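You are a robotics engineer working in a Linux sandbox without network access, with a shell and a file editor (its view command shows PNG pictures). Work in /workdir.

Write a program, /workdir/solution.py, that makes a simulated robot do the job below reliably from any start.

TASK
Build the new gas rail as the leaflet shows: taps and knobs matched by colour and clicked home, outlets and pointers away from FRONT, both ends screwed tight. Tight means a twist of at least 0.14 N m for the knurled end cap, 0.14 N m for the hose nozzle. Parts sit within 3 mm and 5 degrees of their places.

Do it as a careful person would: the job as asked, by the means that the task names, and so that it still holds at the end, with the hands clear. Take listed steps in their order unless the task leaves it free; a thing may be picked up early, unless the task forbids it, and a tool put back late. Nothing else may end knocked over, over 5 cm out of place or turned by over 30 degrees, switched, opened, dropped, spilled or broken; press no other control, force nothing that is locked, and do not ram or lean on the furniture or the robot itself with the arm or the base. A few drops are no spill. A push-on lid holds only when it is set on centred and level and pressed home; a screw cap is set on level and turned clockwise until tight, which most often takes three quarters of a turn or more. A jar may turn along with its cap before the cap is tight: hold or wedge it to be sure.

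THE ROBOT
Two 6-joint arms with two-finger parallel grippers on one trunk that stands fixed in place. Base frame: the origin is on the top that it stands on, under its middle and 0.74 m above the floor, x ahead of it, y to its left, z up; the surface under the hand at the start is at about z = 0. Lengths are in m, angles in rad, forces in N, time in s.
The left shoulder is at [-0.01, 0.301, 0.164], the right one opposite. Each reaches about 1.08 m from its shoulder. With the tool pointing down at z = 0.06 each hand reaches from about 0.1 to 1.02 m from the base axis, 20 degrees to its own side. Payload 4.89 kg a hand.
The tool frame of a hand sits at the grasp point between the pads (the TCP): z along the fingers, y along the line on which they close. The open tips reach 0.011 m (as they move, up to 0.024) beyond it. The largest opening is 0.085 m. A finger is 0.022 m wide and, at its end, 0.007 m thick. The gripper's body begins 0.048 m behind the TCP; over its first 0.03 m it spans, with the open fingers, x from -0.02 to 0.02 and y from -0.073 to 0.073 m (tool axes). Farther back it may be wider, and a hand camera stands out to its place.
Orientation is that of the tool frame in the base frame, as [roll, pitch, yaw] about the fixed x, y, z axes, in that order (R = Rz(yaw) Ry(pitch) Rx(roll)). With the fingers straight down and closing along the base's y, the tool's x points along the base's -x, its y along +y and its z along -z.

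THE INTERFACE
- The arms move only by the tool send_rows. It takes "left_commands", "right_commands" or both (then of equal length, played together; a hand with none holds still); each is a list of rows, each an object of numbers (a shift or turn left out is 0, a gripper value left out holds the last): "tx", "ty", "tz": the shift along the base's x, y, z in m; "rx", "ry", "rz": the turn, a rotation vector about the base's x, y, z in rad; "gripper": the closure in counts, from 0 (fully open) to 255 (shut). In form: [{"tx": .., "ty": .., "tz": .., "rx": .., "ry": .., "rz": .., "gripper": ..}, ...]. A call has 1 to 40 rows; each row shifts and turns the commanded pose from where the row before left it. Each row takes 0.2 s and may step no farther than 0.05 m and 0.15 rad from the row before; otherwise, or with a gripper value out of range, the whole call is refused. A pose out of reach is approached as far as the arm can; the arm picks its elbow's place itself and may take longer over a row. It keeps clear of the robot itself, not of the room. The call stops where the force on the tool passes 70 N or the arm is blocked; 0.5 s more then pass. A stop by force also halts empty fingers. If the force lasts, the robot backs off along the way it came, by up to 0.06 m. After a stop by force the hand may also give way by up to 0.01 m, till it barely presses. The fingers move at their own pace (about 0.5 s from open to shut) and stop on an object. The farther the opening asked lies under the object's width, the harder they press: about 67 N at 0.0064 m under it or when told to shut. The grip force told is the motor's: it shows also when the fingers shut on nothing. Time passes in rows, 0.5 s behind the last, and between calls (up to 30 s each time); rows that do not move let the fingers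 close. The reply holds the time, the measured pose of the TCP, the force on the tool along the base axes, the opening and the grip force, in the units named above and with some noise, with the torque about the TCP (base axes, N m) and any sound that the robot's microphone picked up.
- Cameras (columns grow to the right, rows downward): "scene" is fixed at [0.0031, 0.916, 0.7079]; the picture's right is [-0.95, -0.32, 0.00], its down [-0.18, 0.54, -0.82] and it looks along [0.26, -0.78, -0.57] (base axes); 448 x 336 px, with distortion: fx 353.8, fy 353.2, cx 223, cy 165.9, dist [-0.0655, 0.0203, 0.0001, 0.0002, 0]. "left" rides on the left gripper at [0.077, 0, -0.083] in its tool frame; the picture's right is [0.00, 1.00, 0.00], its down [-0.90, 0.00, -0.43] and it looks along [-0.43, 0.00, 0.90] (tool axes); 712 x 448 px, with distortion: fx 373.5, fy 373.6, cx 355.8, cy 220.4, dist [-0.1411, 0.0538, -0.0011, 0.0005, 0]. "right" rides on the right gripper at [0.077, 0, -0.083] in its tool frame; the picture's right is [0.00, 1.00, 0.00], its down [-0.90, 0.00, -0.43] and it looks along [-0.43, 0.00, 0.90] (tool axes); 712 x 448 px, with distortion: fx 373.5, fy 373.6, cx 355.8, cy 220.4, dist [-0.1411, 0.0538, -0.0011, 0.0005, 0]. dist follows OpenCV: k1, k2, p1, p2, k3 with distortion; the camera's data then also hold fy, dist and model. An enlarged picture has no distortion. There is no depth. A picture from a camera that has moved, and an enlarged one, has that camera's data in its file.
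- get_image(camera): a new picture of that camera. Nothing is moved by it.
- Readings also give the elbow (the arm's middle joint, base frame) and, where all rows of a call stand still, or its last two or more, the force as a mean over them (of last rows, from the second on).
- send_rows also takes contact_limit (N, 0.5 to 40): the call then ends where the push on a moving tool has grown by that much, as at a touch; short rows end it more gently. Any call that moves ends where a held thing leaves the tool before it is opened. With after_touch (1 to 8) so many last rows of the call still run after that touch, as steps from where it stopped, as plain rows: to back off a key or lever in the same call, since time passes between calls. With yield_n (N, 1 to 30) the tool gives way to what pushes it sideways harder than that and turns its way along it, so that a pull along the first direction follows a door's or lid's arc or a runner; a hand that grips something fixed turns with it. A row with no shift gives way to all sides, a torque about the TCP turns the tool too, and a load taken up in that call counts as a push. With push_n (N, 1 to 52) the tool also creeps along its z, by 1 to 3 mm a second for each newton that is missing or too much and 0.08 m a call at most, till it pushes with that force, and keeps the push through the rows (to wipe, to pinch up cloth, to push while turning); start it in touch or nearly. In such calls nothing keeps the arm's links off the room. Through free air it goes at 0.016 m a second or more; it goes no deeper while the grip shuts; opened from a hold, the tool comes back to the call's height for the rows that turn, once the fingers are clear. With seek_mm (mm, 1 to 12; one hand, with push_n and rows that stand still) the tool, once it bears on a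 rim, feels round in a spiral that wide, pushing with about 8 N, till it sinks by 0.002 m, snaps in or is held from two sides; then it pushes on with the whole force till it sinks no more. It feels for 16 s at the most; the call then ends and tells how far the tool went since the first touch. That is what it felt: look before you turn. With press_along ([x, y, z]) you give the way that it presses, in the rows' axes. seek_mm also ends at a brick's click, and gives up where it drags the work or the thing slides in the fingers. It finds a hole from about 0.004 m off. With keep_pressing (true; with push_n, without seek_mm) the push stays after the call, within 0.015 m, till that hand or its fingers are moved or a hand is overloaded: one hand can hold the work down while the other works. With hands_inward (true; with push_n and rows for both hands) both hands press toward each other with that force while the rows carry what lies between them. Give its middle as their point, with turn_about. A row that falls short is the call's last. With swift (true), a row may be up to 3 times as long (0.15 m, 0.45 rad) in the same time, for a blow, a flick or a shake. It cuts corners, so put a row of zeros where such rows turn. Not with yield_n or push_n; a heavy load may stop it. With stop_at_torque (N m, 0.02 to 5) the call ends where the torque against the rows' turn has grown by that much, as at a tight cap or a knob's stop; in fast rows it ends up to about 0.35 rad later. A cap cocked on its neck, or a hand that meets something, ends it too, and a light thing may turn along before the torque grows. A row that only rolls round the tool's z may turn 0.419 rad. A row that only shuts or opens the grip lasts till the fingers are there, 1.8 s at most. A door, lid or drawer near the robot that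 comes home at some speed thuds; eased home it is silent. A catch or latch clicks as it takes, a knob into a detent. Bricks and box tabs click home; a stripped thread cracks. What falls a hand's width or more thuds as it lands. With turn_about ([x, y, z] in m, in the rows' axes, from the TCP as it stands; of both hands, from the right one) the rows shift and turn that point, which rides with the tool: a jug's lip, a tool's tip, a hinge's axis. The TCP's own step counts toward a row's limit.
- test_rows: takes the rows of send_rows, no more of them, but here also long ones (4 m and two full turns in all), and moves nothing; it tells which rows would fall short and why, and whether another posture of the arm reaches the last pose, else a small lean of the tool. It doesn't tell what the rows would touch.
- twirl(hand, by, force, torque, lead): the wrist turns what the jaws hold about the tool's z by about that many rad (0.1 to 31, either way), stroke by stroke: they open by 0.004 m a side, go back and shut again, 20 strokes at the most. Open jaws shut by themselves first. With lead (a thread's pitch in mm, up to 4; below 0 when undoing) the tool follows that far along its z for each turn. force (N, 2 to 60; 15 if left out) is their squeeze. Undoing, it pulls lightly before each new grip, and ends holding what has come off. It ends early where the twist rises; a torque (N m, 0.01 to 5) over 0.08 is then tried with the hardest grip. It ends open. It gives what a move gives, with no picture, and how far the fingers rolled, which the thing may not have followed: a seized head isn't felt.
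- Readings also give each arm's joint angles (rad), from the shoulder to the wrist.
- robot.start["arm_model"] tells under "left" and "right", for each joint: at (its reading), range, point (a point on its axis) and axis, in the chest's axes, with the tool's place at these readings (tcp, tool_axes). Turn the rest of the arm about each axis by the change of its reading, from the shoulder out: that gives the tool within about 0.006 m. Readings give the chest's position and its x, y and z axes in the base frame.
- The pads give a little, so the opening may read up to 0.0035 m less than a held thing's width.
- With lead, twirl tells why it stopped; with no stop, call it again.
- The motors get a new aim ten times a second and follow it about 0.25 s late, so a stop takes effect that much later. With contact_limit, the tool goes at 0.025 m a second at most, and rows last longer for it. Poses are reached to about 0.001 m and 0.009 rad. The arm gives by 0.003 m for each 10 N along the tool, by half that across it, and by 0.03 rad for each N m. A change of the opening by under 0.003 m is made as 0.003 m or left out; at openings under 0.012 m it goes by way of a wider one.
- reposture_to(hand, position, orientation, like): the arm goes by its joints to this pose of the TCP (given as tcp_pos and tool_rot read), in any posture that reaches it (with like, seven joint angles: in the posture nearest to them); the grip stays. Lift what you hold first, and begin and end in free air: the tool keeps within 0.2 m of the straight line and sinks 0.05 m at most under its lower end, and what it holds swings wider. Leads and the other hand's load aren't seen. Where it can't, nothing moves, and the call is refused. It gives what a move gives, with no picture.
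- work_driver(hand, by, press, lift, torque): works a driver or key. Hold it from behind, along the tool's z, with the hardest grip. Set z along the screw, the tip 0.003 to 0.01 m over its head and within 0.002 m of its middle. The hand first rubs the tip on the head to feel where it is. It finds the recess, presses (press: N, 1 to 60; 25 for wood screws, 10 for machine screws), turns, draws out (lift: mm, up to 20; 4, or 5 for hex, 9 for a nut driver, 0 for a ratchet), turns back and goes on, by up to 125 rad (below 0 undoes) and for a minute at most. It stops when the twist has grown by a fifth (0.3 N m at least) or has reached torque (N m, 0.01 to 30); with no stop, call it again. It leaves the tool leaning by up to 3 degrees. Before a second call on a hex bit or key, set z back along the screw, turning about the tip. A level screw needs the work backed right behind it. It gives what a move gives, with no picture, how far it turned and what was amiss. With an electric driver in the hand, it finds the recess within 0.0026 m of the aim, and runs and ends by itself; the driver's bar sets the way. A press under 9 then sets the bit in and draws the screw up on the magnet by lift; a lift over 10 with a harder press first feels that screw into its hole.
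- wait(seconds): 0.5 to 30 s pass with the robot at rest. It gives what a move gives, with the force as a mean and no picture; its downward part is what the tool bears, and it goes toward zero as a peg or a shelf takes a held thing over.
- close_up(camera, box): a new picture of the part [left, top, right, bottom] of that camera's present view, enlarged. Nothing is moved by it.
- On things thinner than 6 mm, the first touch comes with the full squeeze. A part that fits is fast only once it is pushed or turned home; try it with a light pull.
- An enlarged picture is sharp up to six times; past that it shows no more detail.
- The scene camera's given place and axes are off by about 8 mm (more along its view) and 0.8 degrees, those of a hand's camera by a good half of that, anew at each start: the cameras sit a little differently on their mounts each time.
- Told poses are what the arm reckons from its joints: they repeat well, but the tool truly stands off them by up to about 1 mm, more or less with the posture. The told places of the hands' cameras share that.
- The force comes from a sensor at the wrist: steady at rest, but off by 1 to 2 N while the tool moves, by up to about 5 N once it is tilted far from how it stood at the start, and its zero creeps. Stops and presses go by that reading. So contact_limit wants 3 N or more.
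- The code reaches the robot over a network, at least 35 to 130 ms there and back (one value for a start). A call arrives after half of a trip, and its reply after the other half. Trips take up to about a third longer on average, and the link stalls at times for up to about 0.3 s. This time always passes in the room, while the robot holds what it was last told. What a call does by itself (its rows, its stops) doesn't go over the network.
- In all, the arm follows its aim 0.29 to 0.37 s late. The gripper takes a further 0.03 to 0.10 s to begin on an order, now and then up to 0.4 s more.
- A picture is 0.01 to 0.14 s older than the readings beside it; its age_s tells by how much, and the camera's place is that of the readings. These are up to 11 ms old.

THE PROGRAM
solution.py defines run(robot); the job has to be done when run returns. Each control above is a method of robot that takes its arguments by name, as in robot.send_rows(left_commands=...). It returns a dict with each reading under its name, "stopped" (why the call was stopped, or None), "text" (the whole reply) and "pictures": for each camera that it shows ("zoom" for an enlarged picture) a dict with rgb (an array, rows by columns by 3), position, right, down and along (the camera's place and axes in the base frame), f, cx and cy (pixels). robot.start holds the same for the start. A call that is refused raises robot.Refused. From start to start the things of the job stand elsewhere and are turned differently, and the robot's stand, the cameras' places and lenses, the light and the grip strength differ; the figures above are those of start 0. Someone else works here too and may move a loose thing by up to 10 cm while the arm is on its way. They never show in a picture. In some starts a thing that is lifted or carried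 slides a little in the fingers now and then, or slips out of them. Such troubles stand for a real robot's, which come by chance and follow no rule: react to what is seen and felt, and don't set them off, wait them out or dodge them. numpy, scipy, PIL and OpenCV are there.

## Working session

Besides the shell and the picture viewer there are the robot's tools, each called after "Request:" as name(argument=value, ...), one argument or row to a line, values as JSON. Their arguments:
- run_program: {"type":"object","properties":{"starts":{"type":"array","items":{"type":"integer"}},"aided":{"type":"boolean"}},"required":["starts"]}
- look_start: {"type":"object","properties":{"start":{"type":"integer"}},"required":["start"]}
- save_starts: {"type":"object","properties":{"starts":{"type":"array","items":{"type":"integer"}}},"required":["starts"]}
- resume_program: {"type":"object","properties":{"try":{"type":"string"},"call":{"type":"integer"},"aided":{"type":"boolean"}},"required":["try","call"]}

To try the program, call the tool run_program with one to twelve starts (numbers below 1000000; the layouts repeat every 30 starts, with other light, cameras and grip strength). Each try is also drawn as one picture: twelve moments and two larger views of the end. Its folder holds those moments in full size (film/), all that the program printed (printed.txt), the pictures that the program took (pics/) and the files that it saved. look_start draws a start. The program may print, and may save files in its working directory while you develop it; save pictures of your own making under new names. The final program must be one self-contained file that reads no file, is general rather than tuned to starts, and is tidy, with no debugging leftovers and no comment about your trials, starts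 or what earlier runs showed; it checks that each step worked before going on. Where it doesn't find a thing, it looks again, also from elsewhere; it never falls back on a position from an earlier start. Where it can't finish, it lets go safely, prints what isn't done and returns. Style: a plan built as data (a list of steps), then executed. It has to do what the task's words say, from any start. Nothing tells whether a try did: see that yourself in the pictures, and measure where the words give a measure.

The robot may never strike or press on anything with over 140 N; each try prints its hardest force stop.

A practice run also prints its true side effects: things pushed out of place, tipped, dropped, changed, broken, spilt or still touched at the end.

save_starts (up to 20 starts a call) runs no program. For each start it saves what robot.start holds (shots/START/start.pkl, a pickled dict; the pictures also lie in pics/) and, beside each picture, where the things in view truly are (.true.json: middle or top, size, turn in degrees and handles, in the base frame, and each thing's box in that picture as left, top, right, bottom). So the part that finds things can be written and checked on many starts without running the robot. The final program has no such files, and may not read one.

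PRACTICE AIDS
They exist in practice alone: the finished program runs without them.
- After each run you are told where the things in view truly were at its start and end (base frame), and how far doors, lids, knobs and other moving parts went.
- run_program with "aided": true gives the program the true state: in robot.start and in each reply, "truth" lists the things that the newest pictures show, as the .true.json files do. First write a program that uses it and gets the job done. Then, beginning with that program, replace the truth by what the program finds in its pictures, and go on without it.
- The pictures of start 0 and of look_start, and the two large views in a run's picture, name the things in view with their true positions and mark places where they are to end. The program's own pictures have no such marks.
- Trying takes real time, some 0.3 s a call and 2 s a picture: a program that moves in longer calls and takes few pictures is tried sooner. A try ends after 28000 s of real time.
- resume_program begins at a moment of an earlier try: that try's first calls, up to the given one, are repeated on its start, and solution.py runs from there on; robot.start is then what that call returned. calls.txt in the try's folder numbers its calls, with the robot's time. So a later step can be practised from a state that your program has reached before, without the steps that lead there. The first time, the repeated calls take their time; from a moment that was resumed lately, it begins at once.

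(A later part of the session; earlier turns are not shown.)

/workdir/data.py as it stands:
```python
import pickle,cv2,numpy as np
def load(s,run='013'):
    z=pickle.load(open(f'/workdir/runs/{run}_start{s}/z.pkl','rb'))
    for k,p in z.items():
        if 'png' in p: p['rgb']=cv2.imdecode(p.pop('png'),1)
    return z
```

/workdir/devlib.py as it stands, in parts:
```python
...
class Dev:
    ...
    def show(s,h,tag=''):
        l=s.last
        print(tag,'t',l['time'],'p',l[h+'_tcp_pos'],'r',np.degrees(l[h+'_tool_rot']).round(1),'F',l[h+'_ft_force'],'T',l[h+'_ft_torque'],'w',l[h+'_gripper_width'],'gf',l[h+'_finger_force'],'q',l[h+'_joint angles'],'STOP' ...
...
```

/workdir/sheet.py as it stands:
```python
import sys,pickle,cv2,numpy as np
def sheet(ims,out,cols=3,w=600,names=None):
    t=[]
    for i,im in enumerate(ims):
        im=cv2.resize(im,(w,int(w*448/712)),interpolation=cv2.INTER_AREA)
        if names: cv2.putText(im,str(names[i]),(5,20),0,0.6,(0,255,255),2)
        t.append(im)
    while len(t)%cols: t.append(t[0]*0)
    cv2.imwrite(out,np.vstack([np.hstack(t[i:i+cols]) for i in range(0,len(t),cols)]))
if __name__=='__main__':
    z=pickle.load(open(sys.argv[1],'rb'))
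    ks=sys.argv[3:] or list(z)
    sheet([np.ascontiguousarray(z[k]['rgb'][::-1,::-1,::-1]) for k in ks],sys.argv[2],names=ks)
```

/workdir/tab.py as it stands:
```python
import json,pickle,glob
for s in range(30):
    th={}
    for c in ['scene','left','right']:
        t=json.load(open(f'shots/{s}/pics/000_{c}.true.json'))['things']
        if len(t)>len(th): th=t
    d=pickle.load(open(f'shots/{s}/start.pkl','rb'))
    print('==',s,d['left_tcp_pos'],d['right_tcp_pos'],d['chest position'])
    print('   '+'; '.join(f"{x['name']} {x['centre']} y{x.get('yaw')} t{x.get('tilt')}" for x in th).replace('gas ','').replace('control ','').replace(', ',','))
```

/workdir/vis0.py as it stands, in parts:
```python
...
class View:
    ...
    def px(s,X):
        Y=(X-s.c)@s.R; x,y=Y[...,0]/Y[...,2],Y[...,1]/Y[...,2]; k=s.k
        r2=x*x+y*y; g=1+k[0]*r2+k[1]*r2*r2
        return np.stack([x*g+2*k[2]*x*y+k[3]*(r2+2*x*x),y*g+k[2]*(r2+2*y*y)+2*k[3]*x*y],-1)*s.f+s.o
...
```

View /workdir/v/a.png

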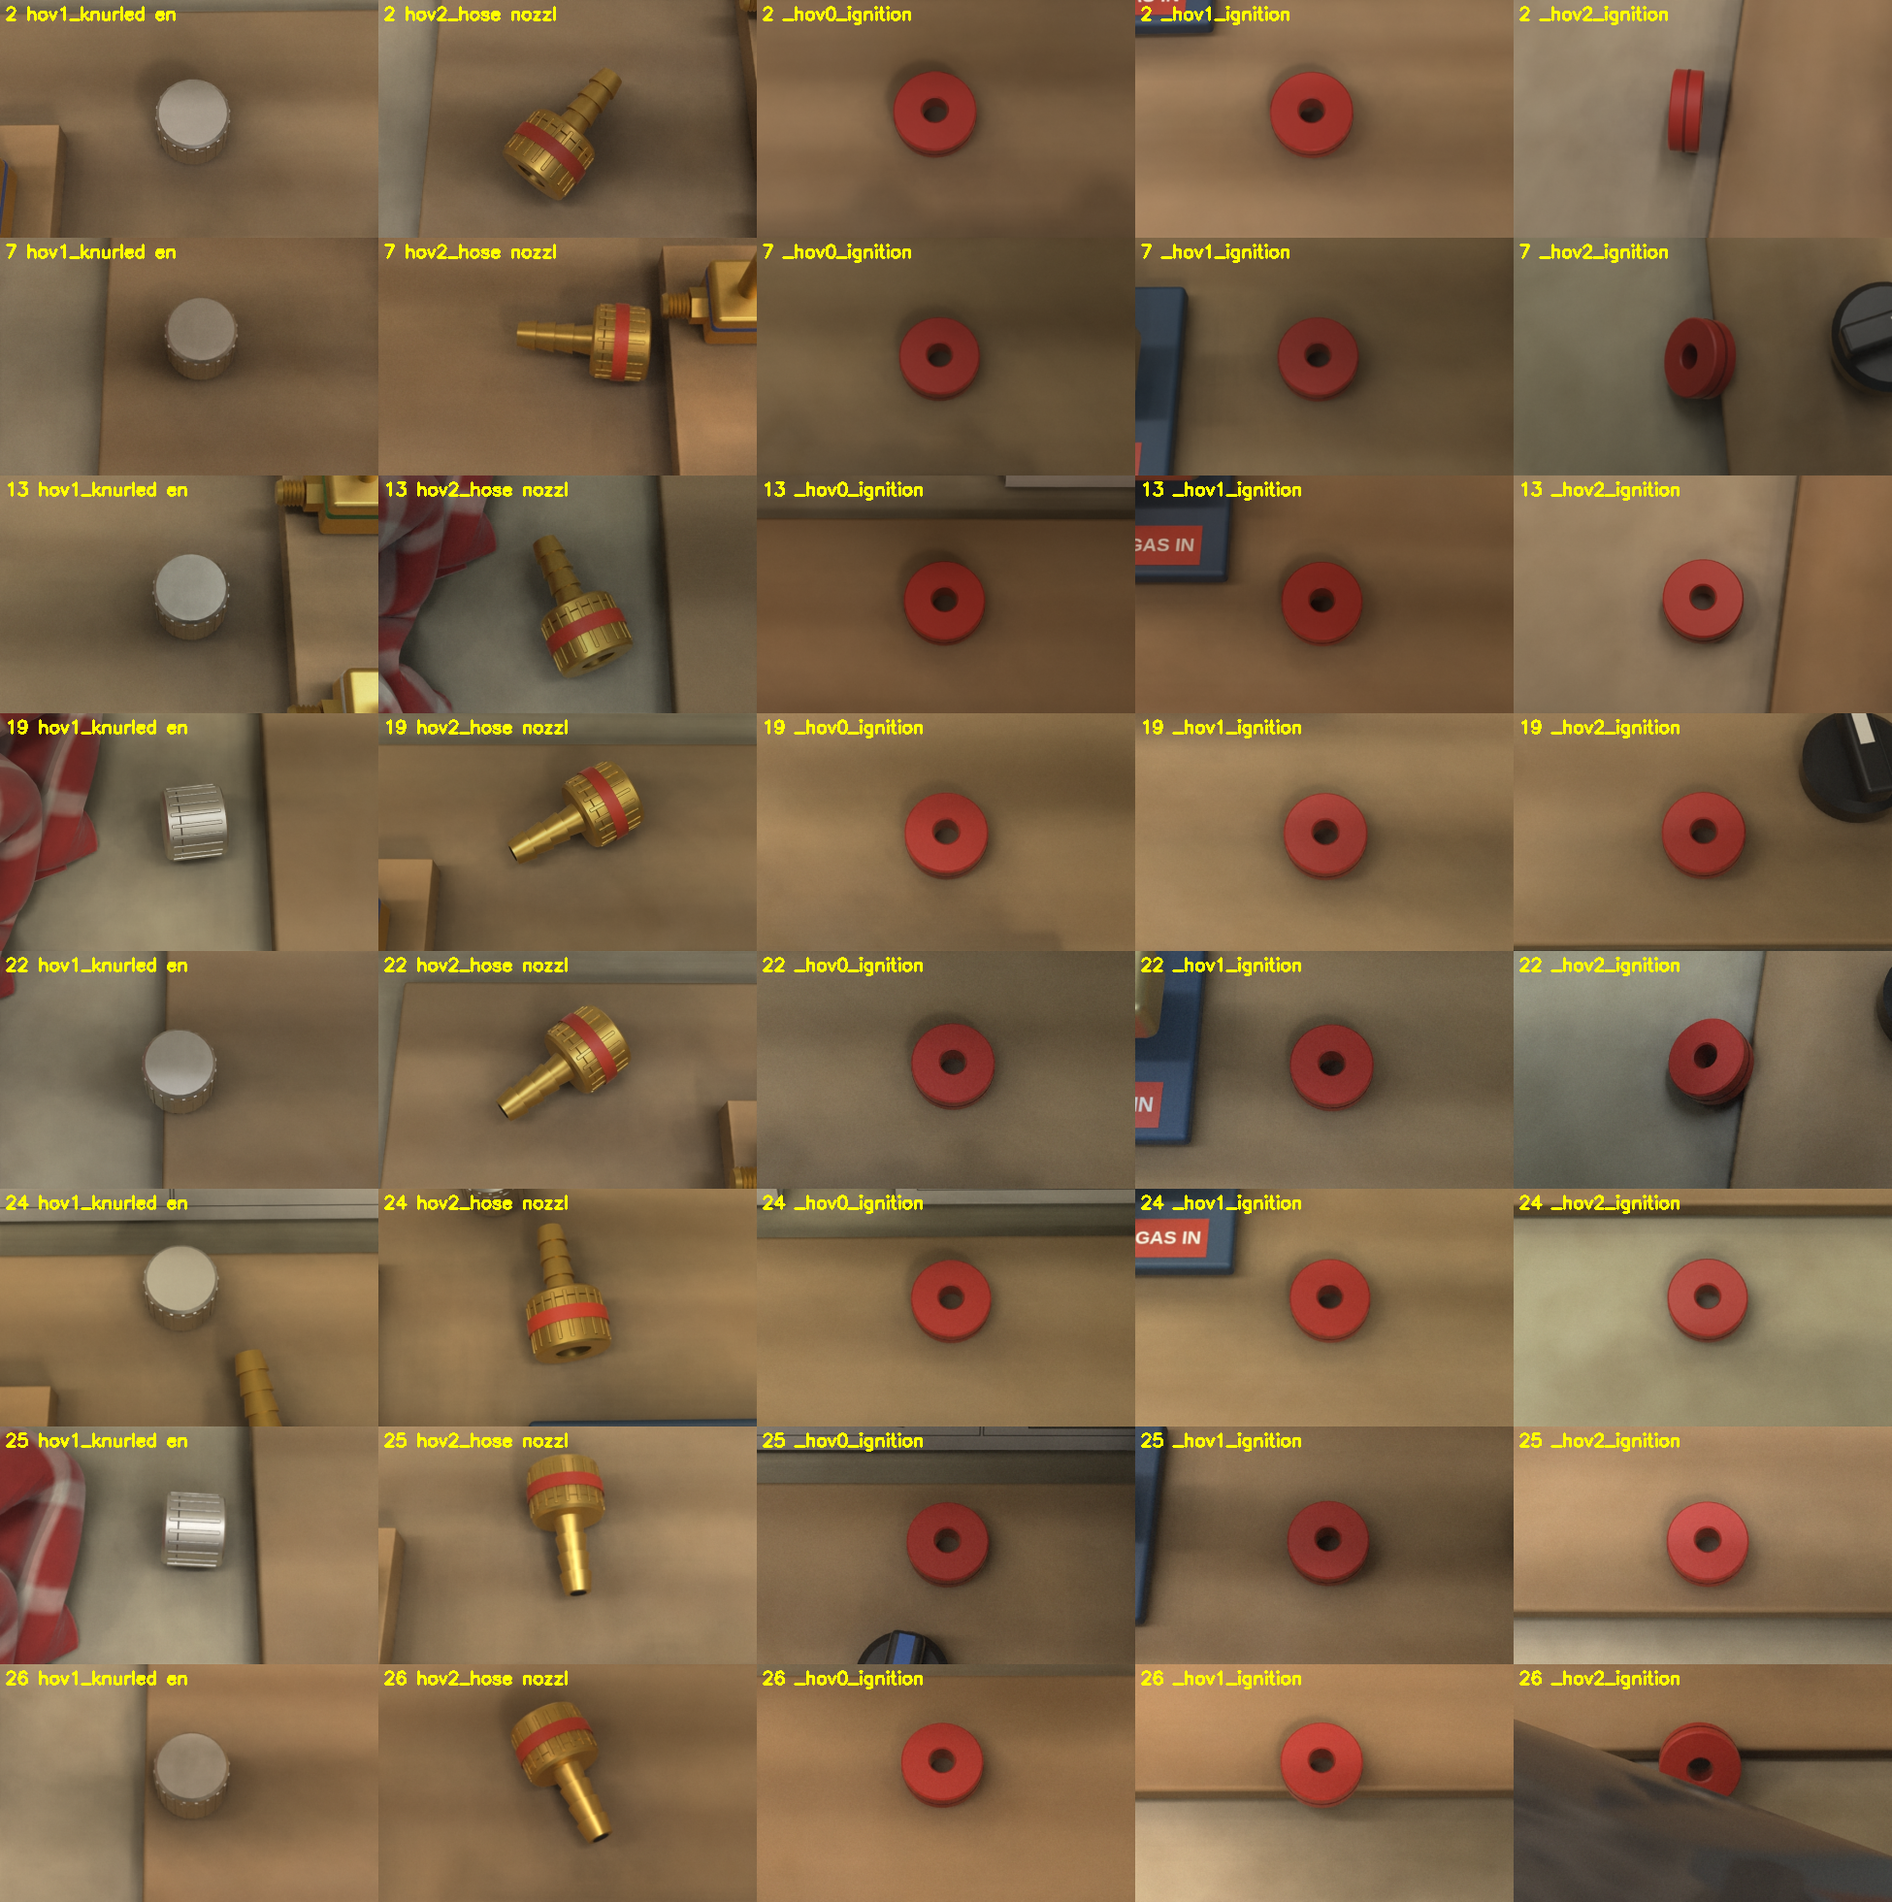

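```bash
cd /workdir && python3 tab.py > layouts.txt; ls runs/013_start2 runs/013_start2/pics | head -30; python3 - <<'E'
import pickle,numpy as np,json
d=pickle.load(open('shots/0/start.pkl','rb'))
for h in ['left','right']:
    m=d['arm_model'][h]
    for k,v in m.items():
        if k=='joints':
            for j in v: print(j)
        else: print(k,v)
print([k for k in d])
print({k:v for k,v in d['pictures']['left'].items() if k!='rgb'})
E
cat geo1.py | head -40; grep -rh -A3 "test_rows\|fall short" runs/*/printed.txt | head -20
```

```text
runs/013_start2:
calls.txt
film
film.png
pics
printed.txt
solution.py
z.pkl

runs/013_start2/pics:
000_left.json
000_left.png
000_right.json
000_right.png
000_scene.json
000_scene.png
004_left.json
004_left.png
008_left.json
008_left.png
009_zoom.json
009_zoom.png
010_zoom.json
010_zoom.png
013_left.json
013_left.png
014_zoom.json
014_zoom.png
016_zoom.json
016_zoom.png
at [0.52866, 0.16197, 0.0, 1.52297, 1.68651, 1.57097, 0.52918]
range [[-2.96706, 2.96706], [-1.65806, 1.95477], [0.0, 0.0], [0.03491, 2.86234], [-1.15192, 4.76475], [-2.96706, 2.96706], [-3.05433, 3.05433]]
point [[0.06, 0.42, 0.0], [-0.0096, 0.3008, 0.0], [-0.0096, 0.3008, 0.0], [0.1156, 0.3794, 0.4195], [0.4519, 0.183, 0.3749], [0.3879, 0.0733, 0.3749], [0.4744, 0.0228, 0.2751]]
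axis [[0.0, 0.0, -1.0], [0.5043, 0.8635, 0.0], [0.0, 0.0, 0.0], [0.5043, 0.8635, 0.0], [-0.5043, -0.8635, 0.0], [0.8635, -0.5043, 0.0018], [-0.0016, 0.0008, 1.0]]
slides [False, False, False, False, False, False, False]
tcp [0.4746, 0.0227, 0.133]
tool_axes [[-1.0, -0.0006, -0.0016], [-0.0006, 1.0, -0.0008], [0.0016, -0.0008, -1.0]]
at [-0.22096, -0.02286, 0.0, 1.54723, 1.52629, 1.57272, -0.22183]
range [[-2.96706, 2.96706], [-1.65806, 1.95477], [0.0, 0.0], [0.03491, 2.86234], [-1.15192, 4.76475], [-2.96706, 2.96706], [-3.05433, 3.05433]]
point [[0.06, -0.42, 0.0], [0.0902, -0.2854, 0.0], [0.0902, -0.2854, 0.0], [0.0521, -0.411, 0.4249], [0.4341, -0.4969, 0.4431], [0.462, -0.373, 0.4431], [0.5597, -0.3951, 0.3432]]
axis [[0.0, 0.0, 1.0], [0.2192, 0.9757, 0.0], [0.0, 0.0, 0.0], [0.2192, 0.9757, 0.0], [-0.2192, -0.9757, 0.0], [-0.9757, 0.2192, -0.0018], [0.0013, -0.0023, -1.0]]
slides [False, False, False, False, False, False, False]
tcp [0.5599, -0.3954, 0.2012]
tool_axes [[-1.0, -0.0008, -0.0013], [-0.0008, 1.0, -0.0023], [0.0013, -0.0023, -1.0]]
['stopped', 'text', 'time', 'left_tcp_pos', 'left_tool_rot', 'left_ft_force', 'left_ft_torque', 'left_gripper_width', 'left_finger_force', 'left_joint angles', 'left_elbow', 'right_tcp_pos', 'right_tool_rot', 'right_ft_force', 'right_ft_torque', 'right_gripper_width', 'right_finger_force', 'right_joint angles', 'right_elbow', 'chest position', 'chest axes', 'pictures', 'arm_model']
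{'position': array([0.3973, 0.0235, 0.3794]), 'right': array([ 7.0e-04,  1.0e+00, -1.4e-03]), 'down': array([ 9.020e-01, -1.000e-04,  4.317e-01]), 'along': array([ 0.4317, -0.0016, -0.902 ]), 'f': 373.5, 'cx': 355.8, 'cy': 220.4, 'fy': 373.6, 'dist': array([-0.1411,  0.0538, -0.0011,  0.0005,  0.    ]), 'model': 'radial', 'age_s': 0.121}
import pickle,sys
from vis0 import *
from sheet import sheet
from scipy.optimize import least_squares
z=pickle.load(open('runs/006_start0/z.pkl','rb'))
G=dict(px=40,py=165,pz=22,bx=12,by=150,bz0=46,bz=70,sy=75,sr=12,sz=82,ty=140,cr=10.5,cz=74,tr=5,tz=90,h0=5.5,h1=6.5,h2=7.5,b0=72,b1=79)
def model(g):
    S=[block([-g['px'],-g['py'],12],[g['px'],g['py'],g['pz']],1.5),block([-g['bx'],-g['by'],g['bz0']],[g['bx'],g['by'],g['bz']],2)]
    L=[]
    for i,y in enumerate([g['sy'],0,-g['sy']]):
        S.append(turned([(g['sr'],g['bz']),(g['sr'],g['sz']-1),(g['sr']-1,g['sz'])],0,y))
        L+=[ring(g[f'h{i}'],g['sz'],0,y),ring(g['sr'],g['b0'],0,y),ring(g['sr'],g['b1'],0,y)]
    for y in (g['ty'],-g['ty']):
        S+=[turned([(g['cr'],g['bz']),(g['cr'],g['cz'])],0,y),turned([(g['tr'],g['cz']),(g['tr'],g['tz'])],0,y)]
        L+=[ring(g['cr'],g['cz'],0,y),ring(g['tr'],g['tz'],0,y)]
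    return S,L
if __name__=='__main__':
    O=np.array([0.372,0.08,0]); S,L=model(G); ims=[];ks=['v0','v4','v5','v0_0','v0_1','v0_4','v4_0','v4_1','v3_0']
    for k in ks:
        v=View(z[k]); P,T=outline(S,L,v.c-O); ims.append(draw(v,P+O))
    sheet(ims,'v/a.png',names=ks)
```

```bash
cd /workdir && cat > cs.py <<'E'
from data import *
from vis0 import *
import sys
np.set_printoptions(precision=2)
def feat(c):
    L=np.log(np.asarray(c,float)+4); return np.array([L[0]-L[1],L[1]-L[2],L.mean()])
for s in [2,7,13,19,22,24,25,26]:
    z=load(s); M=np.array([t for t in (lambda t:t)(z['left_first']['truth']) if 'manifold' in t['name']][0]['centre'])
    for h in ['left','right']:
        o=[]
        for k in [h+'_cal0',h+'_cal1',h+'_s0',h+'_hov0',h+'_cal0_0']:
            v=View(z[k]); X=np.array([[M[0]+x,M[1]+y,.012] for x in np.arange(-.14,.14,.01) for y in np.arange(-.39,.39,.01) if abs(x)>.06 or abs(y)>.19])
            u=v.px(X); ok=(u>0).all(1)&(u[:,0]<711)&(u[:,1]<447)&((X-v.c)@v.R[:,2]>.05)&(np.linalg.norm(((X-v.c)@v.R)[:,:2],axis=1)/((X-v.c)@v.R[:,2])<1.3); u=u[ok].astype(int)
            o.append(feat(np.median(v.rgb[u[:,1],u[:,0]],0)))
        print(s,h,*o)
E
python3 cs.py; python3 - <<'E'
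import sys; sys.path.insert(0,'/workdir')
from data import *
from sheet import sheet
ims=[];n=[]
for s in [7,13,22,25]:
    z=load(s)
    for k in z:
        if 'hov' in k and ('tap' in k or 'knob' in k) or k=='left_cal1_1':
            ims.append(np.ascontiguousarray(z[k]['rgb'][::-1,::-1,::-1])); n.append(f'{s} {k[5:20]}')
sheet(ims,'/workdir/v/a.png',cols=5,w=390,names=n)
E
```

```text
2 left [0.22 0.3  4.61] [0.21 0.31 4.61] [0.21 0.3  4.66] [0.22 0.3  4.58] [0.22 0.33 4.64]
2 right [0.24 0.33 4.64] [0.24 0.32 4.68] [0.24 0.31 4.59] [0.24 0.33 4.52] [0.25 0.34 4.57]
7 left [0.25 0.37 4.56] [0.24 0.35 4.58] [0.24 0.33 4.72] [0.25 0.36 4.72] [0.26 0.36 4.49]
7 right [0.21 0.36 4.56] [0.21 0.36 4.57] [0.2  0.34 4.64] [0.23 0.36 4.41] [0.22 0.37 4.48]
13 left [0.17 0.32 4.54] [0.17 0.32 4.57] [0.17 0.3  4.66] [0.18 0.32 4.63] [0.18 0.32 4.5 ]
13 right [0.29 0.42 4.37] [0.3  0.41 4.42] [0.3  0.39 4.47] [0.3  0.42 4.29] [0.31 0.43 4.4 ]
19 left [0.22 0.36 4.67] [0.2  0.37 4.66] [0.21 0.36 4.76] [0.21 0.36 4.8 ] [0.22 0.4  4.53]
19 right [0.22 0.36 4.79] [0.22 0.37 4.83] [0.22 0.35 4.78] [0.23 0.39 4.48] [0.22 0.4  4.7 ]
22 left [0.2  0.31 4.72] [0.2 0.3 4.8] [0.19 0.29 4.88] [0.21 0.31 4.7 ] [0.21 0.31 4.61]
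22 right [0.15 0.26 4.61] [0.15 0.26 4.57] [0.15 0.26 4.67] [0.16 0.28 4.57] [0.17 0.28 4.45]
24 left [0.22 0.4  4.74] [0.22 0.39 4.85] [0.22 0.37 4.95] [0.23 0.39 4.73] [0.22 0.4  4.81]
24 right [0.2  0.39 4.65] [0.21 0.39 4.75] [0.21 0.37 4.84] [0.2  0.4  4.61] [0.22 0.41 4.58]
25 left [0.2  0.32 4.9 ] [0.2  0.32 4.81] [0.2  0.3  4.99] [0.2  0.31 4.92] [0.19 0.33 4.85]
25 right [0.22 0.34 4.68] [0.22 0.34 4.73] [0.22 0.32 4.76] [0.22 0.3  4.65] [0.21 0.34 4.61]
26 left [0.26 0.38 4.51] [0.26 0.36 4.59] [0.25 0.35 4.74] [0.25 0.38 4.67] [0.26 0.39 4.64]
26 right [0.28 0.4  4.64] [0.27 0.39 4.81] [0.27 0.37 4.75] [0.27 0.38 4.67] [0.27 0.41 4.72]
```

View /workdir/v/a.png

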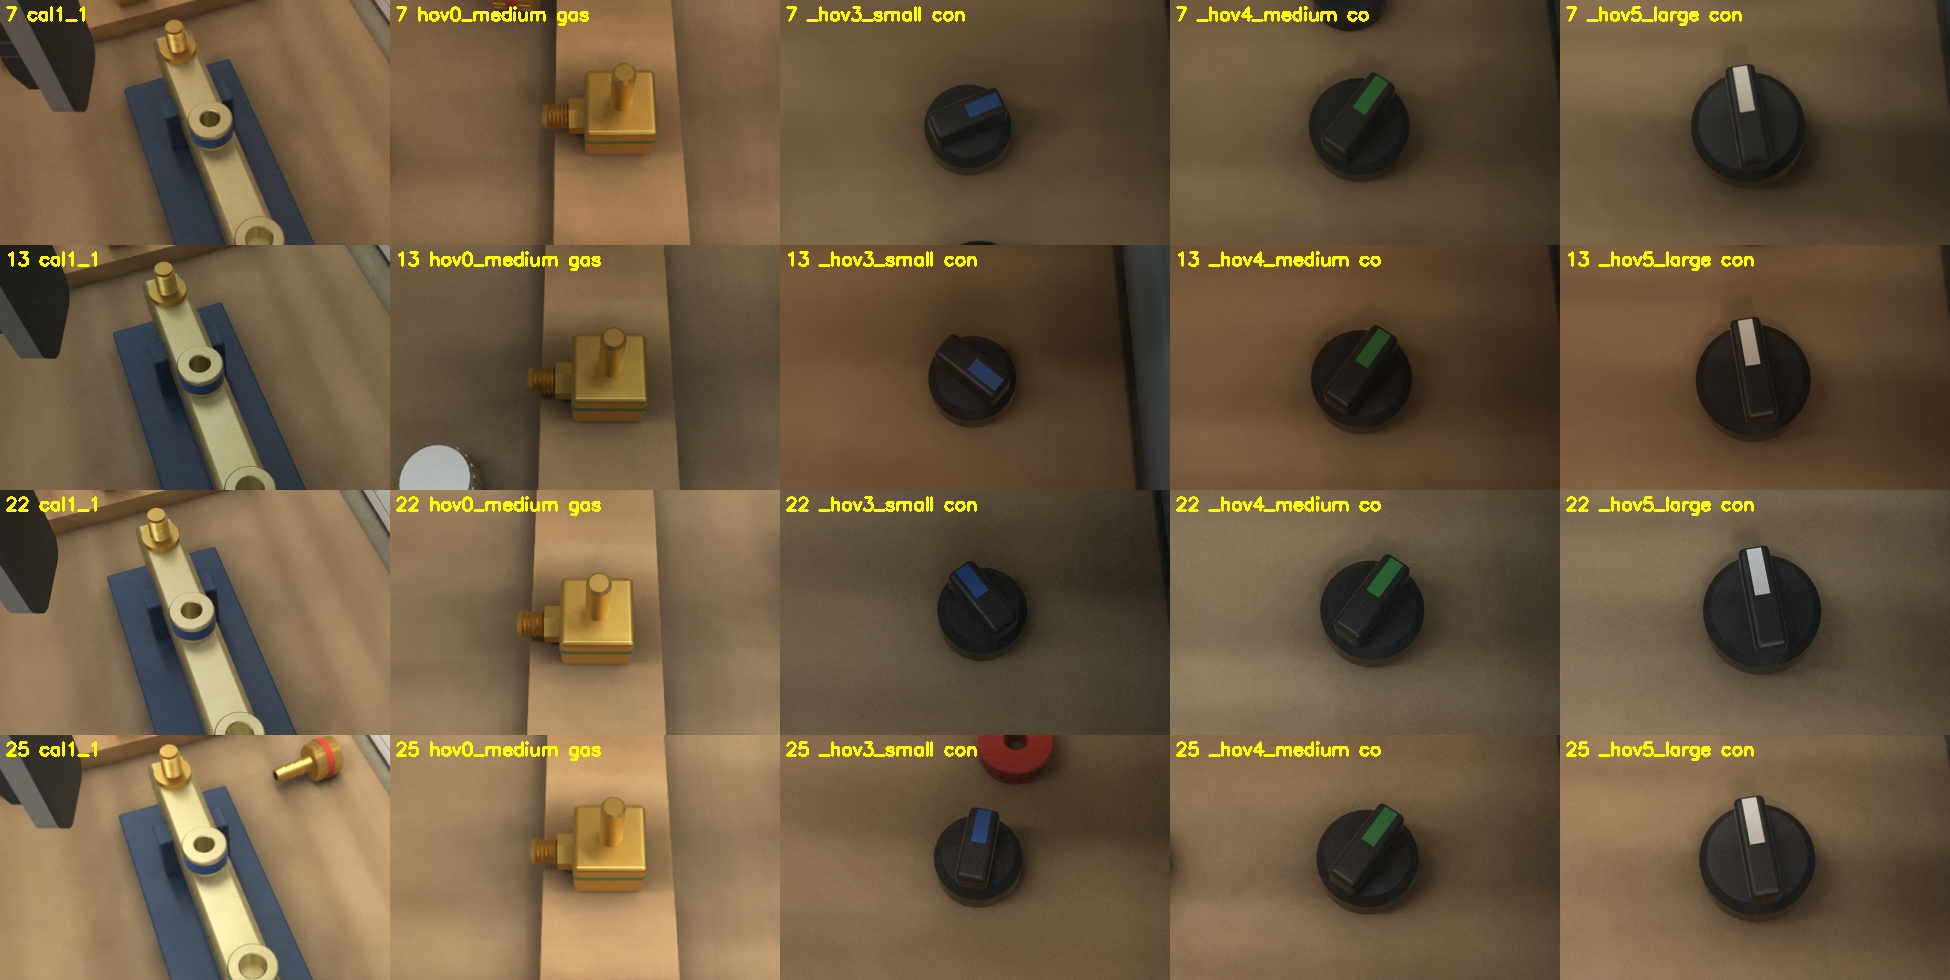

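```bash
mkdir -p /workdir/src && cd /workdir && cat > src/p1_geometry.py <<'E'
# ---------------------------------------------------------------- geometry

MM = 1e-3
DEG = np.pi / 180
X, Y, Z = np.eye(3)


def turn(vector):
    return Rotation.from_rotvec(vector).as_matrix()


def turn_between(before, after):
    """Rotation vector, in base axes, that takes one frame's axes to the other's."""
    return Rotation.from_matrix(after[:3, :3] @ before[:3, :3].T).as_rotvec()


def frame(position=(0, 0, 0), rotation=np.eye(3)):
    result = np.eye(4)
    result[:3, :3], result[:3, 3] = rotation, position
    return result


def shifted(pose, shift):
    return frame(shift) @ pose


def apply(pose, points):
    return points @ pose[:3, :3].T + pose[:3, 3]


def unit(vectors):
    return vectors / (norm(vectors, axis=-1, keepdims=True) + 1e-12)


def angle(a, b):
    return np.arccos(np.clip(unit(a) @ unit(b), -1, 1))


def align(a, b):
    """The smallest rotation that takes direction a to direction b."""
    axis = np.cross(a, b)
    return turn(unit(axis if norm(axis) > 1e-9 else np.cross(a, [.3, .5, .8])) * angle(a, b))


def ramp(value, zero, one):
    return np.clip((value - zero) / (one - zero), 0, 1)


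# ---------------------------------------------------------------- shapes (measures in mm)

def ring(radius, z, y=0, count=36):
    a = np.linspace(0, 2 * np.pi, count + 1)
    return np.c_[radius * np.cos(a), y + radius * np.sin(a), np.full(count + 1, z)] * MM


def lathe(*profile, y=0):
    return np.vstack([ring(radius, z, y)[:-1] for radius, z in profile])


def block(low, high, rounding=0):
    corners = np.array(list(product(*zip(np.add(low, rounding), np.subtract(high, rounding)))))
    outward = np.array(list(product((-1, 1), repeat=3)))
    fan = unit(np.array(list(product((0, 1), repeat=3)))[1:]) * rounding
    return (corners[:, None] + outward[:, None] * fan).reshape(-1, 3) * MM


def rectangle(x0, x1, y0, y1, z):
    return np.array([[x0, y0, z], [x1, y0, z], [x1, y1, z], [x0, y1, z], [x0, y0, z]]) * MM


def resample(line, pitch):
    """Evenly spaced points of a polyline, and its direction at each."""
    run = np.r_[0, np.cumsum(norm(np.diff(line, axis=0), axis=1))]
    at = np.arange(pitch / 2, run[-1], pitch)
    i = np.searchsorted(run, at) - 1
    direction = unit(line[i + 1] - line[i])
    return line[i] + direction * (at - run[i])[:, None], direction


def dots(*lines):
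    return np.vstack([resample(line, 3 * MM)[0] for line in lines])


class Shape:
    """A rigid thing in its own frame: convex solids, lines on them and spots of known colour."""

    def __init__(self, solids, lines=(), spots=None, pitch=1.0):
        self.solids, self.spots, self.pitch = solids, spots or {}, pitch * MM
        self.lines = [resample(line, self.pitch) for line in lines]
        self.faces = [np.unique(ConvexHull(s).equations.round(6), axis=0) for s in solids]
        self.points = np.vstack(solids)
        self.middle = (solids[0].min(0) + solids[0].max(0)) / 2

    def hides(self, points, eye):
        hidden = np.zeros(len(points), bool)
        for faces in self.faces:
            height = points @ faces[:, :3].T + faces[:, 3] + 0.2 * MM
            climb = (eye - points) @ faces[:, :3].T + 1e-12
            cross = -height / climb
            hidden |= np.where(climb < 0, cross, 0).max(1).clip(0) < np.where(climb > 0, cross, 1).min(1)
        return hidden

    def outline(self, eye):
        """The edge points that are seen from the eye, and the edges' directions."""
        pieces = list(self.lines)
        for solid in self.solids:
            seen = (solid - eye) @ align(Z, solid.mean(0) - eye)
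            hull = cv2.convexHull(np.float32(seen[:, :2] / seen[:, 2:] * 1e3), returnPoints=False).ravel()
            pieces.append(resample(solid[np.r_[hull, hull[0]]], self.pitch))
        points, directions = map(np.vstack, zip(*pieces))
        keep = ~self.hides(points, eye)
        return points[keep], directions[keep]


E
cat > src/p2_shapes.py <<'E'
COLOURS = ('blue', 'green', 'white')
SOCKET_Y = dict(blue=75, green=0, white=-75)
STUD_Y = dict(nozzle=-140, cap=140)


def rail_shape():
    """The manifold on its plate; x points away from FRONT, z = 0 is the table."""
    solids = [block((-40, -165, 12), (40, 165, 24), 1.5), block((-12, -155, 46), (12, 155, 70), 2)]
    lines = []
    for size, y in enumerate(SOCKET_Y.values()):
        solids.append(lathe((12, 70), (12, 83), (11, 84), y=y))
        lines += [ring(6 + size, 84, y), ring(12, 72, y), ring(12, 81, y)]
    for y in STUD_Y.values():
        solids += [lathe((11, 70), (11, 74), y=y), lathe((6, 74), (6, 88.5), (5, 90), y=y)]
        lines += [ring(11, 74, y), ring(5, 90, y)]
    return Shape(solids, lines, pitch=2)


def cap_shape():
    return Shape([lathe((11.8, 0), (13, 1.2), (13, 20.8), (11.8, 22))],
                 [ring(11.8, 22), ring(5.8, 0), ring(13, 17)],
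                 dict(steel=dots(ring(9, 22), ring(3, 22), ring(9, 0)), dark=dots(ring(2.5, 0))))


def nozzle_shape():
    return Shape([lathe((12.3, 0), (13.3, 1), (13.3, 20), (12.3, 21)), lathe((4.8, 21), (4.8, 43), (4.2, 49))],
                 [ring(13.4, 8), ring(13.4, 13), ring(5.8, 0)],
                 dict(red=dots(ring(13.4, 10.5)),
                      brass=dots(ring(13.3, 4), ring(9, 21), *(ring(4.8, z) for z in (27, 35, 42)))))


def switch_shape():
    return Shape([lathe((14.2, 0), (15, .8), (15, 10.2), (14.2, 11))],
                 [ring(4.5, 11), ring(4.5, 0), ring(15, 5.5)],
                 dict(red=dots(ring(10, 11), ring(10, 0), ring(15, 2.5), ring(15, 8.5))))


def tap_shape(colour):
    size = COLOURS.index(colour)
    a = 12 + size / 2
    outlet = lathe((4.5, a), (4.5, a + 16.5)) @ align(X, Z) + 9.5 * MM * Z
    band = dots(rectangle(-a - .5, a + .5, -a - .5, a + .5, 16.5))
    return Shape([block((-a, -a, 0), (a, a, 24), 1.5), lathe((4, 24), (4, 48), (3.3, 49)), outlet,
                  lathe((5 + size, -12), (5 + size, 0))],
                 [ring(3.3, 49), rectangle(-a - .5, a + .5, -a - .5, a + .5, 14),
                  rectangle(-a - .3, a + .3, -a - .3, a + .3, 18)],
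                 {'brass': dots(rectangle(-a, a, -a, a, 7), rectangle(-8, 8, -8, 8, 24), ring(4, 36)),
                  colour: band[band[:, 0] < a * MM]})


def knob_shape(colour):
    r = 16 + 2.5 * COLOURS.index(colour)
    return Shape([lathe((r, 0), (r, 11.5), (r - 3.5, 16)), block((2.5 - r, -5.5, 14), (r - 2.5, 5.5, 27), 2)],
                 [rectangle(0, r - 4, -2.6, 2.6, 27), ring(r, 11.5)],
                 {'black': dots(ring(r - 5, 16), ring(r, 6), ring(r - 5, 0), rectangle(5 - r, -2, -1, 1, 27)),
                  colour: dots(rectangle(2, r - 6, -.8, .8, 27))})


RAIL = rail_shape()


E
cat > src/p3_vision.py <<'E'
# ---------------------------------------------------------------- vision

WOOD = np.array([0.22, 0.35])    # log(R/G), log(G/B) of the work board in neutral light

TESTS = dict(
    red=lambda a, b, l: ramp(a, .45, .75) * ramp(b, .75, .5),
    brass=lambda a, b, l: ramp(b, .42, .62) * ramp(a, .65, .45),
    blue=lambda a, b, l: ramp(b, .05, -.25),
    green=lambda a, b, l: ramp(a, 0, -.25) * ramp(b, -.05, .15),
    white=lambda a, b, l: ramp(b, .5, .3) * ramp(b, -.25, -.1) * ramp(a, -.2, -.08) * ramp(l, -.7, -.4),
    steel=lambda a, b, l: ramp(a + b, .5, .35) * ramp(l, -.7, -.4),
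    black=lambda a, b, l: ramp(l, -.3, -.6) * ramp(abs(a) + abs(b), .5, .3),
    dark=lambda a, b, l: ramp(l, -.4, -.8))


class Camera:
    """What has been learnt about a hand's camera: the error of its mount and its colour cast."""

    def __init__(self):
        self.mount = np.zeros(6)
        self.tint = np.array([0, 0, 4.65])


class View:
    """A picture with its lens and place."""

    def __init__(self, picture, camera):
        self.camera, self.rgb = camera, picture['rgb']
        axes = np.c_[picture['right'], picture['down'], picture['along']]
        self.told = frame(picture['position'], Rotation.from_matrix(axes).as_matrix())
        self.focal = np.array([picture['f'], picture.get('fy', picture['f'])])
        self.centre = np.array([picture['cx'], picture['cy']])
        self.lens = np.array(picture.get('dist', np.zeros(5)), float)
        self.size = np.array(self.rgb.shape[1::-1])
        self.smooth = cv2.GaussianBlur(np.sqrt(np.float32(self.rgb) / 255), (0, 0), 0.8)
        self.screens = []    # (shape, pose) of things that may stand in the way
        self.grains = {}

    @property
    def pose(self):
        return self.told @ frame(self.camera.mount[:3], turn(self.camera.mount[3:]))

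    def pixels(self, points):
        seen = apply(inv(self.pose), points)
        x, y = np.moveaxis(seen[..., :2] / seen[..., 2:].clip(1e-3), -1, 0)
        k1, k2, p1, p2, _ = self.lens
        r2 = x * x + y * y
        gain = 1 + k1 * r2 + k2 * r2 * r2
        return np.stack([x * gain + 2 * p1 * x * y + p2 * (r2 + 2 * x * x),
                         y * gain + p1 * (r2 + 2 * y * y) + 2 * p2 * x * y], -1) * self.focal + self.centre

    def ground(self, pixels, z):
        """Where the rays through these pixels come to the height z."""
        flat = (np.reshape(pixels, (-1, 1, 2)) - self.centre) / self.focal
        flat = cv2.undistortPoints(flat, np.eye(3), self.lens).reshape(-1, 2)
        rays, eye = np.c_[flat, np.ones(len(flat))] @ self.pose[:3, :3].T, self.pose[:3, 3]
        return eye + rays * ((z - eye[2]) / rays[:, 2:].clip(None, -1e-3))

    def scale(self, points):
        """Pixels per mm at these points."""
        return self.focal[0] * MM / apply(inv(self.pose), points)[..., 2].clip(1e-3)

    def inside(self, pixels):
        return ((pixels > 3) & (pixels < self.size - 4)).all(-1)

    def clear(self, points):
        seen = self.inside(self.pixels(points))
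        for shape, pose in self.screens:
            seen &= ~shape.hides(apply(inv(pose), points), apply(inv(pose), self.pose[:3, 3]))
        return seen

    @cached_property
    def tones(self):
        logs = np.log(255 * self.smooth ** 2 + 4)
        tones = logs[..., 0] - logs[..., 1], logs[..., 1] - logs[..., 2], logs.mean(2)
        return [tone - np.float32(tint) for tone, tint in zip(tones, self.camera.tint)]

    def colour(self, name):
        return np.float32(TESTS[name](*self.tones))

    def grain(self, blur):
        """The direction of the edges at each pixel, as the cosine and sine of twice its angle."""
        blur = max(0.5, round(2 * blur) / 2)
        if blur not in self.grains:
            image = cv2.GaussianBlur(self.smooth, (0, 0), blur)
            gx, gy = (cv2.Sobel(image, -1, *order) * blur / 8 for order in ((1, 0), (0, 1)))
            xx, xy, yy = (gx * gx).sum(2), (gx * gy).sum(2), (gy * gy).sum(2)
            self.grains[blur] = np.dstack([xx - yy, 2 * xy]) / (xx + yy + 0.008 ** 2)[..., None]
        return self.grains[blur]

    def outline(self, shape, pose):
        """The shape's visible edge points in its own frame, their pixels and the normals there."""
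        points, directions = shape.outline(apply(inv(pose), self.pose[:3, 3]))
        keep = self.clear(apply(pose, points))
        points, directions = points[keep], directions[keep]
        pixels = self.pixels(apply(pose, points))
        along = unit(self.pixels(apply(pose, points + 0.1 * MM * directions)) - pixels)
        return points, pixels, along[:, ::-1] * [-1, 1]

    def spots(self, shape, pose):
        """For each of the shape's colours, the pixels where it should show."""
        eye = apply(inv(pose), self.pose[:3, 3])
        result = {}
        for name, points in shape.spots.items():
            points = apply(pose, points[~shape.hides(points, eye)])
            result[name] = self.pixels(points[self.clear(points)])
        return {name: pixels for name, pixels in result.items() if len(pixels) > 1}

    def edges(self, pixels, normals, reach):
        """How far along each normal the nearest strong edge lies, and how sure that is."""
        steps = np.linspace(-1, 1, 41) * reach[:, None]
        slope = 0
        for side, ahead in product((-2, 0, 2), (-0.7, 0.7)):
            at = (pixels + side * normals[:, ::-1] * [-1, 1])[:, None] + (steps + ahead)[..., None] * normals[:, None]
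            slope += np.sign(ahead) / 4.2 * cv2.remap(self.smooth, np.float32(at), None, cv2.INTER_CUBIC,
                                                      borderMode=cv2.BORDER_REPLICATE)
        slope = norm(slope, axis=2)
        before, here, after = slope[:, :-2], slope[:, 1:-1], slope[:, 2:]
        merit = (here >= before) * (here > after) * np.sqrt(here) * np.exp(-1.5 * np.linspace(-1, 1, 41)[1:-1] ** 2)
        best = np.arange(len(pixels)), merit.argmax(1)
        a, b, c = before[best], here[best], after[best]
        offset = steps[:, 1:-1][best] + ((a - c) / (2 * (a - 2 * b + c) - 1e-9)).clip(-.5, .5) * reach / 20
        return offset, (merit[best] > 0) * ramp(b, 0.006, 0.025)


def sample(image, pixels):
    columns, rows = np.moveaxis(np.rint(pixels).astype(int), -1, 0)
    return image[rows.clip(0, image.shape[0] - 1), columns.clip(0, image.shape[1] - 1)]


def agreement(view, shape, pose, blur, shifts=np.zeros((1, 2))):
    """How well edges and colours bear out the shape at this pose (0 to 1), for each shift of the picture."""
    _, pixels, normals = view.outline(shape, pose)
    if len(pixels) < 12:
        return np.zeros(len(shifts))
    grain = view.grain(blur * view.scale(apply(pose, shape.middle)))
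    wanted = np.c_[normals[:, 0] ** 2 - normals[:, 1] ** 2, 2 * normals.prod(1)]
    edges = (sample(grain, pixels + shifts[:, None]) * wanted).sum(2).mean(1).clip(0)
    for name, pixels in view.spots(shape, pose).items():
        tones = [sample(tone, pixels + shifts[:, None]) for tone in view.tones]
        edges *= 0.4 + 0.6 * ramp(TESTS[name](*tones).mean(1), 0.1, 0.7)
    return edges


def score(view, shape, pose):
    return agreement(view, shape, pose, 0.25)[0]


def slide(view, shape, pose, reach):
    """Slides the shape across the picture, by up to reach mm, to where it agrees best."""
    middle = apply(pose, shape.middle)
    steps = np.arange(-reach, reach + 0.1, 1.25) * view.scale(middle)
    shifts = np.array(list(product(steps, steps)))
    merit = agreement(view, shape, pose, 0.7, shifts)
    return merit.max(), shifted(pose, view.ground(view.pixels(middle) + shifts[merit.argmax()], middle[2])[0] - middle)


def refine(views, shape, pose, slack, reaches=(2.5, 1.5, 1, 0.7), axes=np.eye(3), calibrate=False):
    """Draws the shape's outline onto the pictures' edges.

    slack: how far the pose may be off along and about the given axes (mm, degrees).
    With calibrate, the camera's mount is adjusted too.
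    """
    camera, first, pivot = views[0].camera, pose, apply(pose, shape.middle)
    units = np.repeat([MM, DEG], 3)
    slack = np.r_[slack, [6, 6, 6, 1, 1, 1] if calibrate else []]
    state, mount = np.zeros(len(slack)), camera.mount

    def place(state):
        move = state[:6] * units
        camera.mount = mount + state[6:] * units if calibrate else mount
        return frame(pivot + axes @ move[:3], turn(axes @ move[3:])) @ shifted(first, -pivot)

    for reach in reaches:
        matrix, vector = np.diag(1 / slack ** 2), -state / slack ** 2
        for view in views:
            points, pixels, normals = view.outline(shape, place(state))
            if len(points) < 12:
                continue
            scale = view.scale(apply(pose, points))
            offset, weight = view.edges(pixels, normals, np.maximum(reach * scale, 2))
            slopes = np.array([((view.pixels(apply(place(state + step), points)) - pixels) * normals).sum(1)
                               for step in 0.01 * np.eye(len(state))]) / 0.01 / scale
            offset /= scale
            weight = weight / (1 + (offset / (0.3 * reach)) ** 2) / (0.5 + 0.5 * reach) ** 2 * 4
            matrix += slopes * weight @ slopes.T
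            vector += slopes * weight @ offset
        state = state + np.linalg.solve(matrix, vector)
        pose = place(state)
    return pose


E
cat > src/p0_head.py <<'E'
"""Builds the gas rail: nozzle and end cap screwed on, then taps, ignition switches and knobs."""
from dataclasses import dataclass
from functools import cached_property
from itertools import product

import cv2
import numpy as np
from numpy.linalg import inv, norm
from scipy.spatial import ConvexHull
from scipy.spatial.transform import Rotation

E
cat > mk.sh <<'E'
cat /workdir/src/p*.py > /workdir/main.py
E
cat > dv.py <<'E'
import os; os.environ['OMP_NUM_THREADS']='1'
from main import *
from data import load
from sheet import sheet
import pickle,time,json,sys
np.set_printoptions(precision=2,suppress=True,linewidth=170)
def draw(v,shape,pose,im=None,col=(255,0,255),spots=True):
    if im is None: im=np.ascontiguousarray(v.rgb[...,::-1]).copy()
    for u in v.outline(shape,pose)[1]: cv2.circle(im,tuple((u*16).round().astype(int)),14,col,-1,cv2.LINE_AA,4)
    if spots:
        for n,us in v.spots(shape,pose).items():
            for u in us: cv2.circle(im,tuple((u*16).round().astype(int)),14,(255,255,0),-1,cv2.LINE_AA,4)
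    return im
def crop(v,im,X,mm=45):
    c=v.pixels(X); h=int(mm*v.scale(X)); w=int(h*712/448)
    return cv2.getRectSubPix(im,(2*w,2*h),tuple(map(float,c)))
def truth(p,name): return [t for t in p['truth'] if name in t['name']]
STARTS=[2,7,13,19,22,24,25,26]
E
sh mk.sh; cat > t_cal.py <<'E'
from dv import *
out={}
for s in STARTS:
    z=load(s); M=np.array(truth(z['left_first'],'manifold')[0]['centre']); M[2]=0
    for h in ['left','right']:
        t0=time.time(); cam=Camera(); pose=frame(M+[.003,-.004,0],turn(Z*.01))
        V=[View(z[f'{h}_cal{k}'],cam) for k in range(3)]
        pose=refine(V,RAIL,pose,[20,20,.01,.01,.01,5],(10,8,6,4,3,2),calibrate=True); m1=cam.mount.copy()
        V2=[View(z[f'{h}_cal{k}_{j}'],cam) for k in range(3) for j in range(2)]
        pose=refine(V+V2,RAIL,pose,[20,20,.01,.01,.01,5],(2,1.5,1,.7),calibrate=True)
        print(s,h,(pose[:3,3]-M)*1e3,turn_between(np.eye(4),pose)/DEG,'mount',cam.mount[:3]*1e3,cam.mount[3:]/DEG,'d',(cam.mount-m1)[:3]*1e3,np.array([score(v,RAIL,pose) for v in V+V2]),round(time.time()-t0,1))
        v=View(z[h+'_s0'],cam); P=np.array([[M[0]+x,M[1]+y,.012] for x in np.arange(-.14,.14,.01) for y in np.arange(-.39,.39,.01) if abs(x)>.06 or abs(y)>.19]); P=P[v.clear(P)]
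        cam.tint=cam.tint+[np.median(sample(t,v.pixels(P))) for t in v.tones]-np.r_[WOOD,0]
        out[s,h]=(cam.mount,cam.tint,pose)
pickle.dump(out,open('cal.pkl','wb'))
E
python3 t_cal.py
```

```text
2 left [-0.91 -1.57  0.  ] [ 0.03  0.02 -0.81] mount [ 2.61 -3.24 -3.55] [-0.76 -0.32  0.96] d [1.08 1.66 0.22] [0.48 0.79 0.66 0.35 0.23 0.77 0.77 0.73 0.55] 1.0
2 right [-0.48 -3.08  0.  ] [-0.    0.03  0.75] mount [-3.25 -0.46 -3.45] [ 0.09 -0.11  0.11] d [-0.58  1.04 -0.17] [0.57 0.58 0.67 0.45 0.41 0.58 0.54 0.66 0.54] 1.0
7 left [ 1.39 -2.23  0.  ] [-0.02  0.02 -0.28] mount [ 2.98 -2.71 -6.84] [-0.05  0.13  0.58] d [ 0.7  -0.16 -0.03] [0.73 0.76 0.77 0.73 0.75 0.76 0.8  0.8  0.82] 1.0
7 right [-0.56 -3.02 -0.  ] [ 0.01  0.02 -0.73] mount [-2.64 -6.3  -6.87] [-1.37 -0.16  1.02] d [ 0.32  1.05 -0.16] [0.46 0.73 0.61 0.23 0.33 0.65 0.75 0.56 0.56] 1.0
13 left [-0.57 -0.28  0.  ] [0.02 0.02 0.73] mount [ 0.32 -3.75 -0.48] [-0.93  0.43 -0.57] d [-1.11  0.63 -0.17] [0.49 0.71 0.65 0.36 0.4  0.7  0.65 0.7  0.6 ] 1.0
13 right [-1.05 -3.06 -0.  ] [0.01 0.01 0.7 ] mount [-2.78 -8.11 -5.42] [-1.7   0.81 -0.48] d [ 0.01  0.13 -0.27] [0.31 0.7  0.49 0.22 0.25 0.51 0.73 0.49 0.42] 1.0
19 left [0.78 0.55 0.  ] [ 0.01  0.01 -4.56] mount [ 8.85 -2.3  -4.86] [-0.23 -1.74  4.26] d [5.35 0.37 0.22] [0.78 0.81 0.79 0.77 0.77 0.8  0.83 0.85 0.85] 1.0
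19 right [ 0.26 -0.92  0.  ] [0.03 0.02 1.02] mount [ 0.22 -1.42 -1.03] [-0.59  0.22 -0.91] d [-0.89  1.44  0.44] [0.58 0.78 0.7  0.47 0.37 0.77 0.76 0.71 0.63] 1.0
22 left [-1.08 -2.58  0.  ] [0.01 0.01 0.03] mount [-2.15 -5.97 -4.29] [-1.1  -0.16 -0.07] d [-0.76  0.39 -0.13] [0.45 0.7  0.64 0.33 0.32 0.69 0.64 0.64 0.6 ] 1.0
22 right [-0.6   0.72 -0.  ] [-0.01  0.02 -1.96] mount [ 7.82 -1.   -1.31] [-0.1  -1.01  1.66] d [ 2.44 -1.09  0.76] [0.71 0.78 0.69 0.56 0.75 0.77 0.82 0.55 0.77] 1.0
24 left [ 2.07 -1.78 -0.  ] [ 0.01  0.02 -1.01] mount [ 3.07 -1.71 -0.98] [ 0.38 -1.35  1.22] d [ 1.12 -0.57  0.34] [0.68 0.67 0.77 0.57 0.55 0.62 0.65 0.8  0.72] 1.0
24 right [ 0.69 -1.54 -0.  ] [-0.01  0.01  0.41] mount [-2.46  1.39 -8.11] [ 0.28  0.7  -0.25] d [-1.18  0.68  0.06] [0.74 0.78 0.77 0.72 0.78 0.8  0.84 0.79 0.84] 1.0
25 left [ 0.85  1.15 -0.  ] [ 0.02  0.01 -0.44] mount [ 3.03 -5.02 -2.03] [-0.27 -0.16  0.3 ] d [ 0.75 -0.76  0.49] [0.74 0.78 0.77 0.77 0.77 0.8  0.83 0.82 0.81] 1.1
25 right [-0.16 -0.59 -0.  ] [0.01 0.03 2.36] mount [-2.79 -0.68 -4.06] [-0.29  1.23 -2.26] d [-1.36  0.74  0.08] [0.75 0.8  0.77 0.7  0.76 0.81 0.83 0.78 0.77] 1.1
26 left [-0.5  -1.27  0.  ] [-0.    0.04  2.7 ] mount [-3.15 -3.31  1.83] [-0.36  0.9  -1.7 ] d [-2.27  0.58  0.25] [0.69 0.76 0.75 0.69 0.73 0.78 0.8  0.77 0.76] 1.1
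26 right [-0.49 -0.57  0.  ] [-0.    0.04 -1.18] mount [ 1.62 -4.8  -3.54] [ 0.17 -0.57  1.25] d [ 0.12 -1.05  0.09] [0.72 0.77 0.76 0.67 0.74 0.74 0.75 0.75 0.76] 1.1
```

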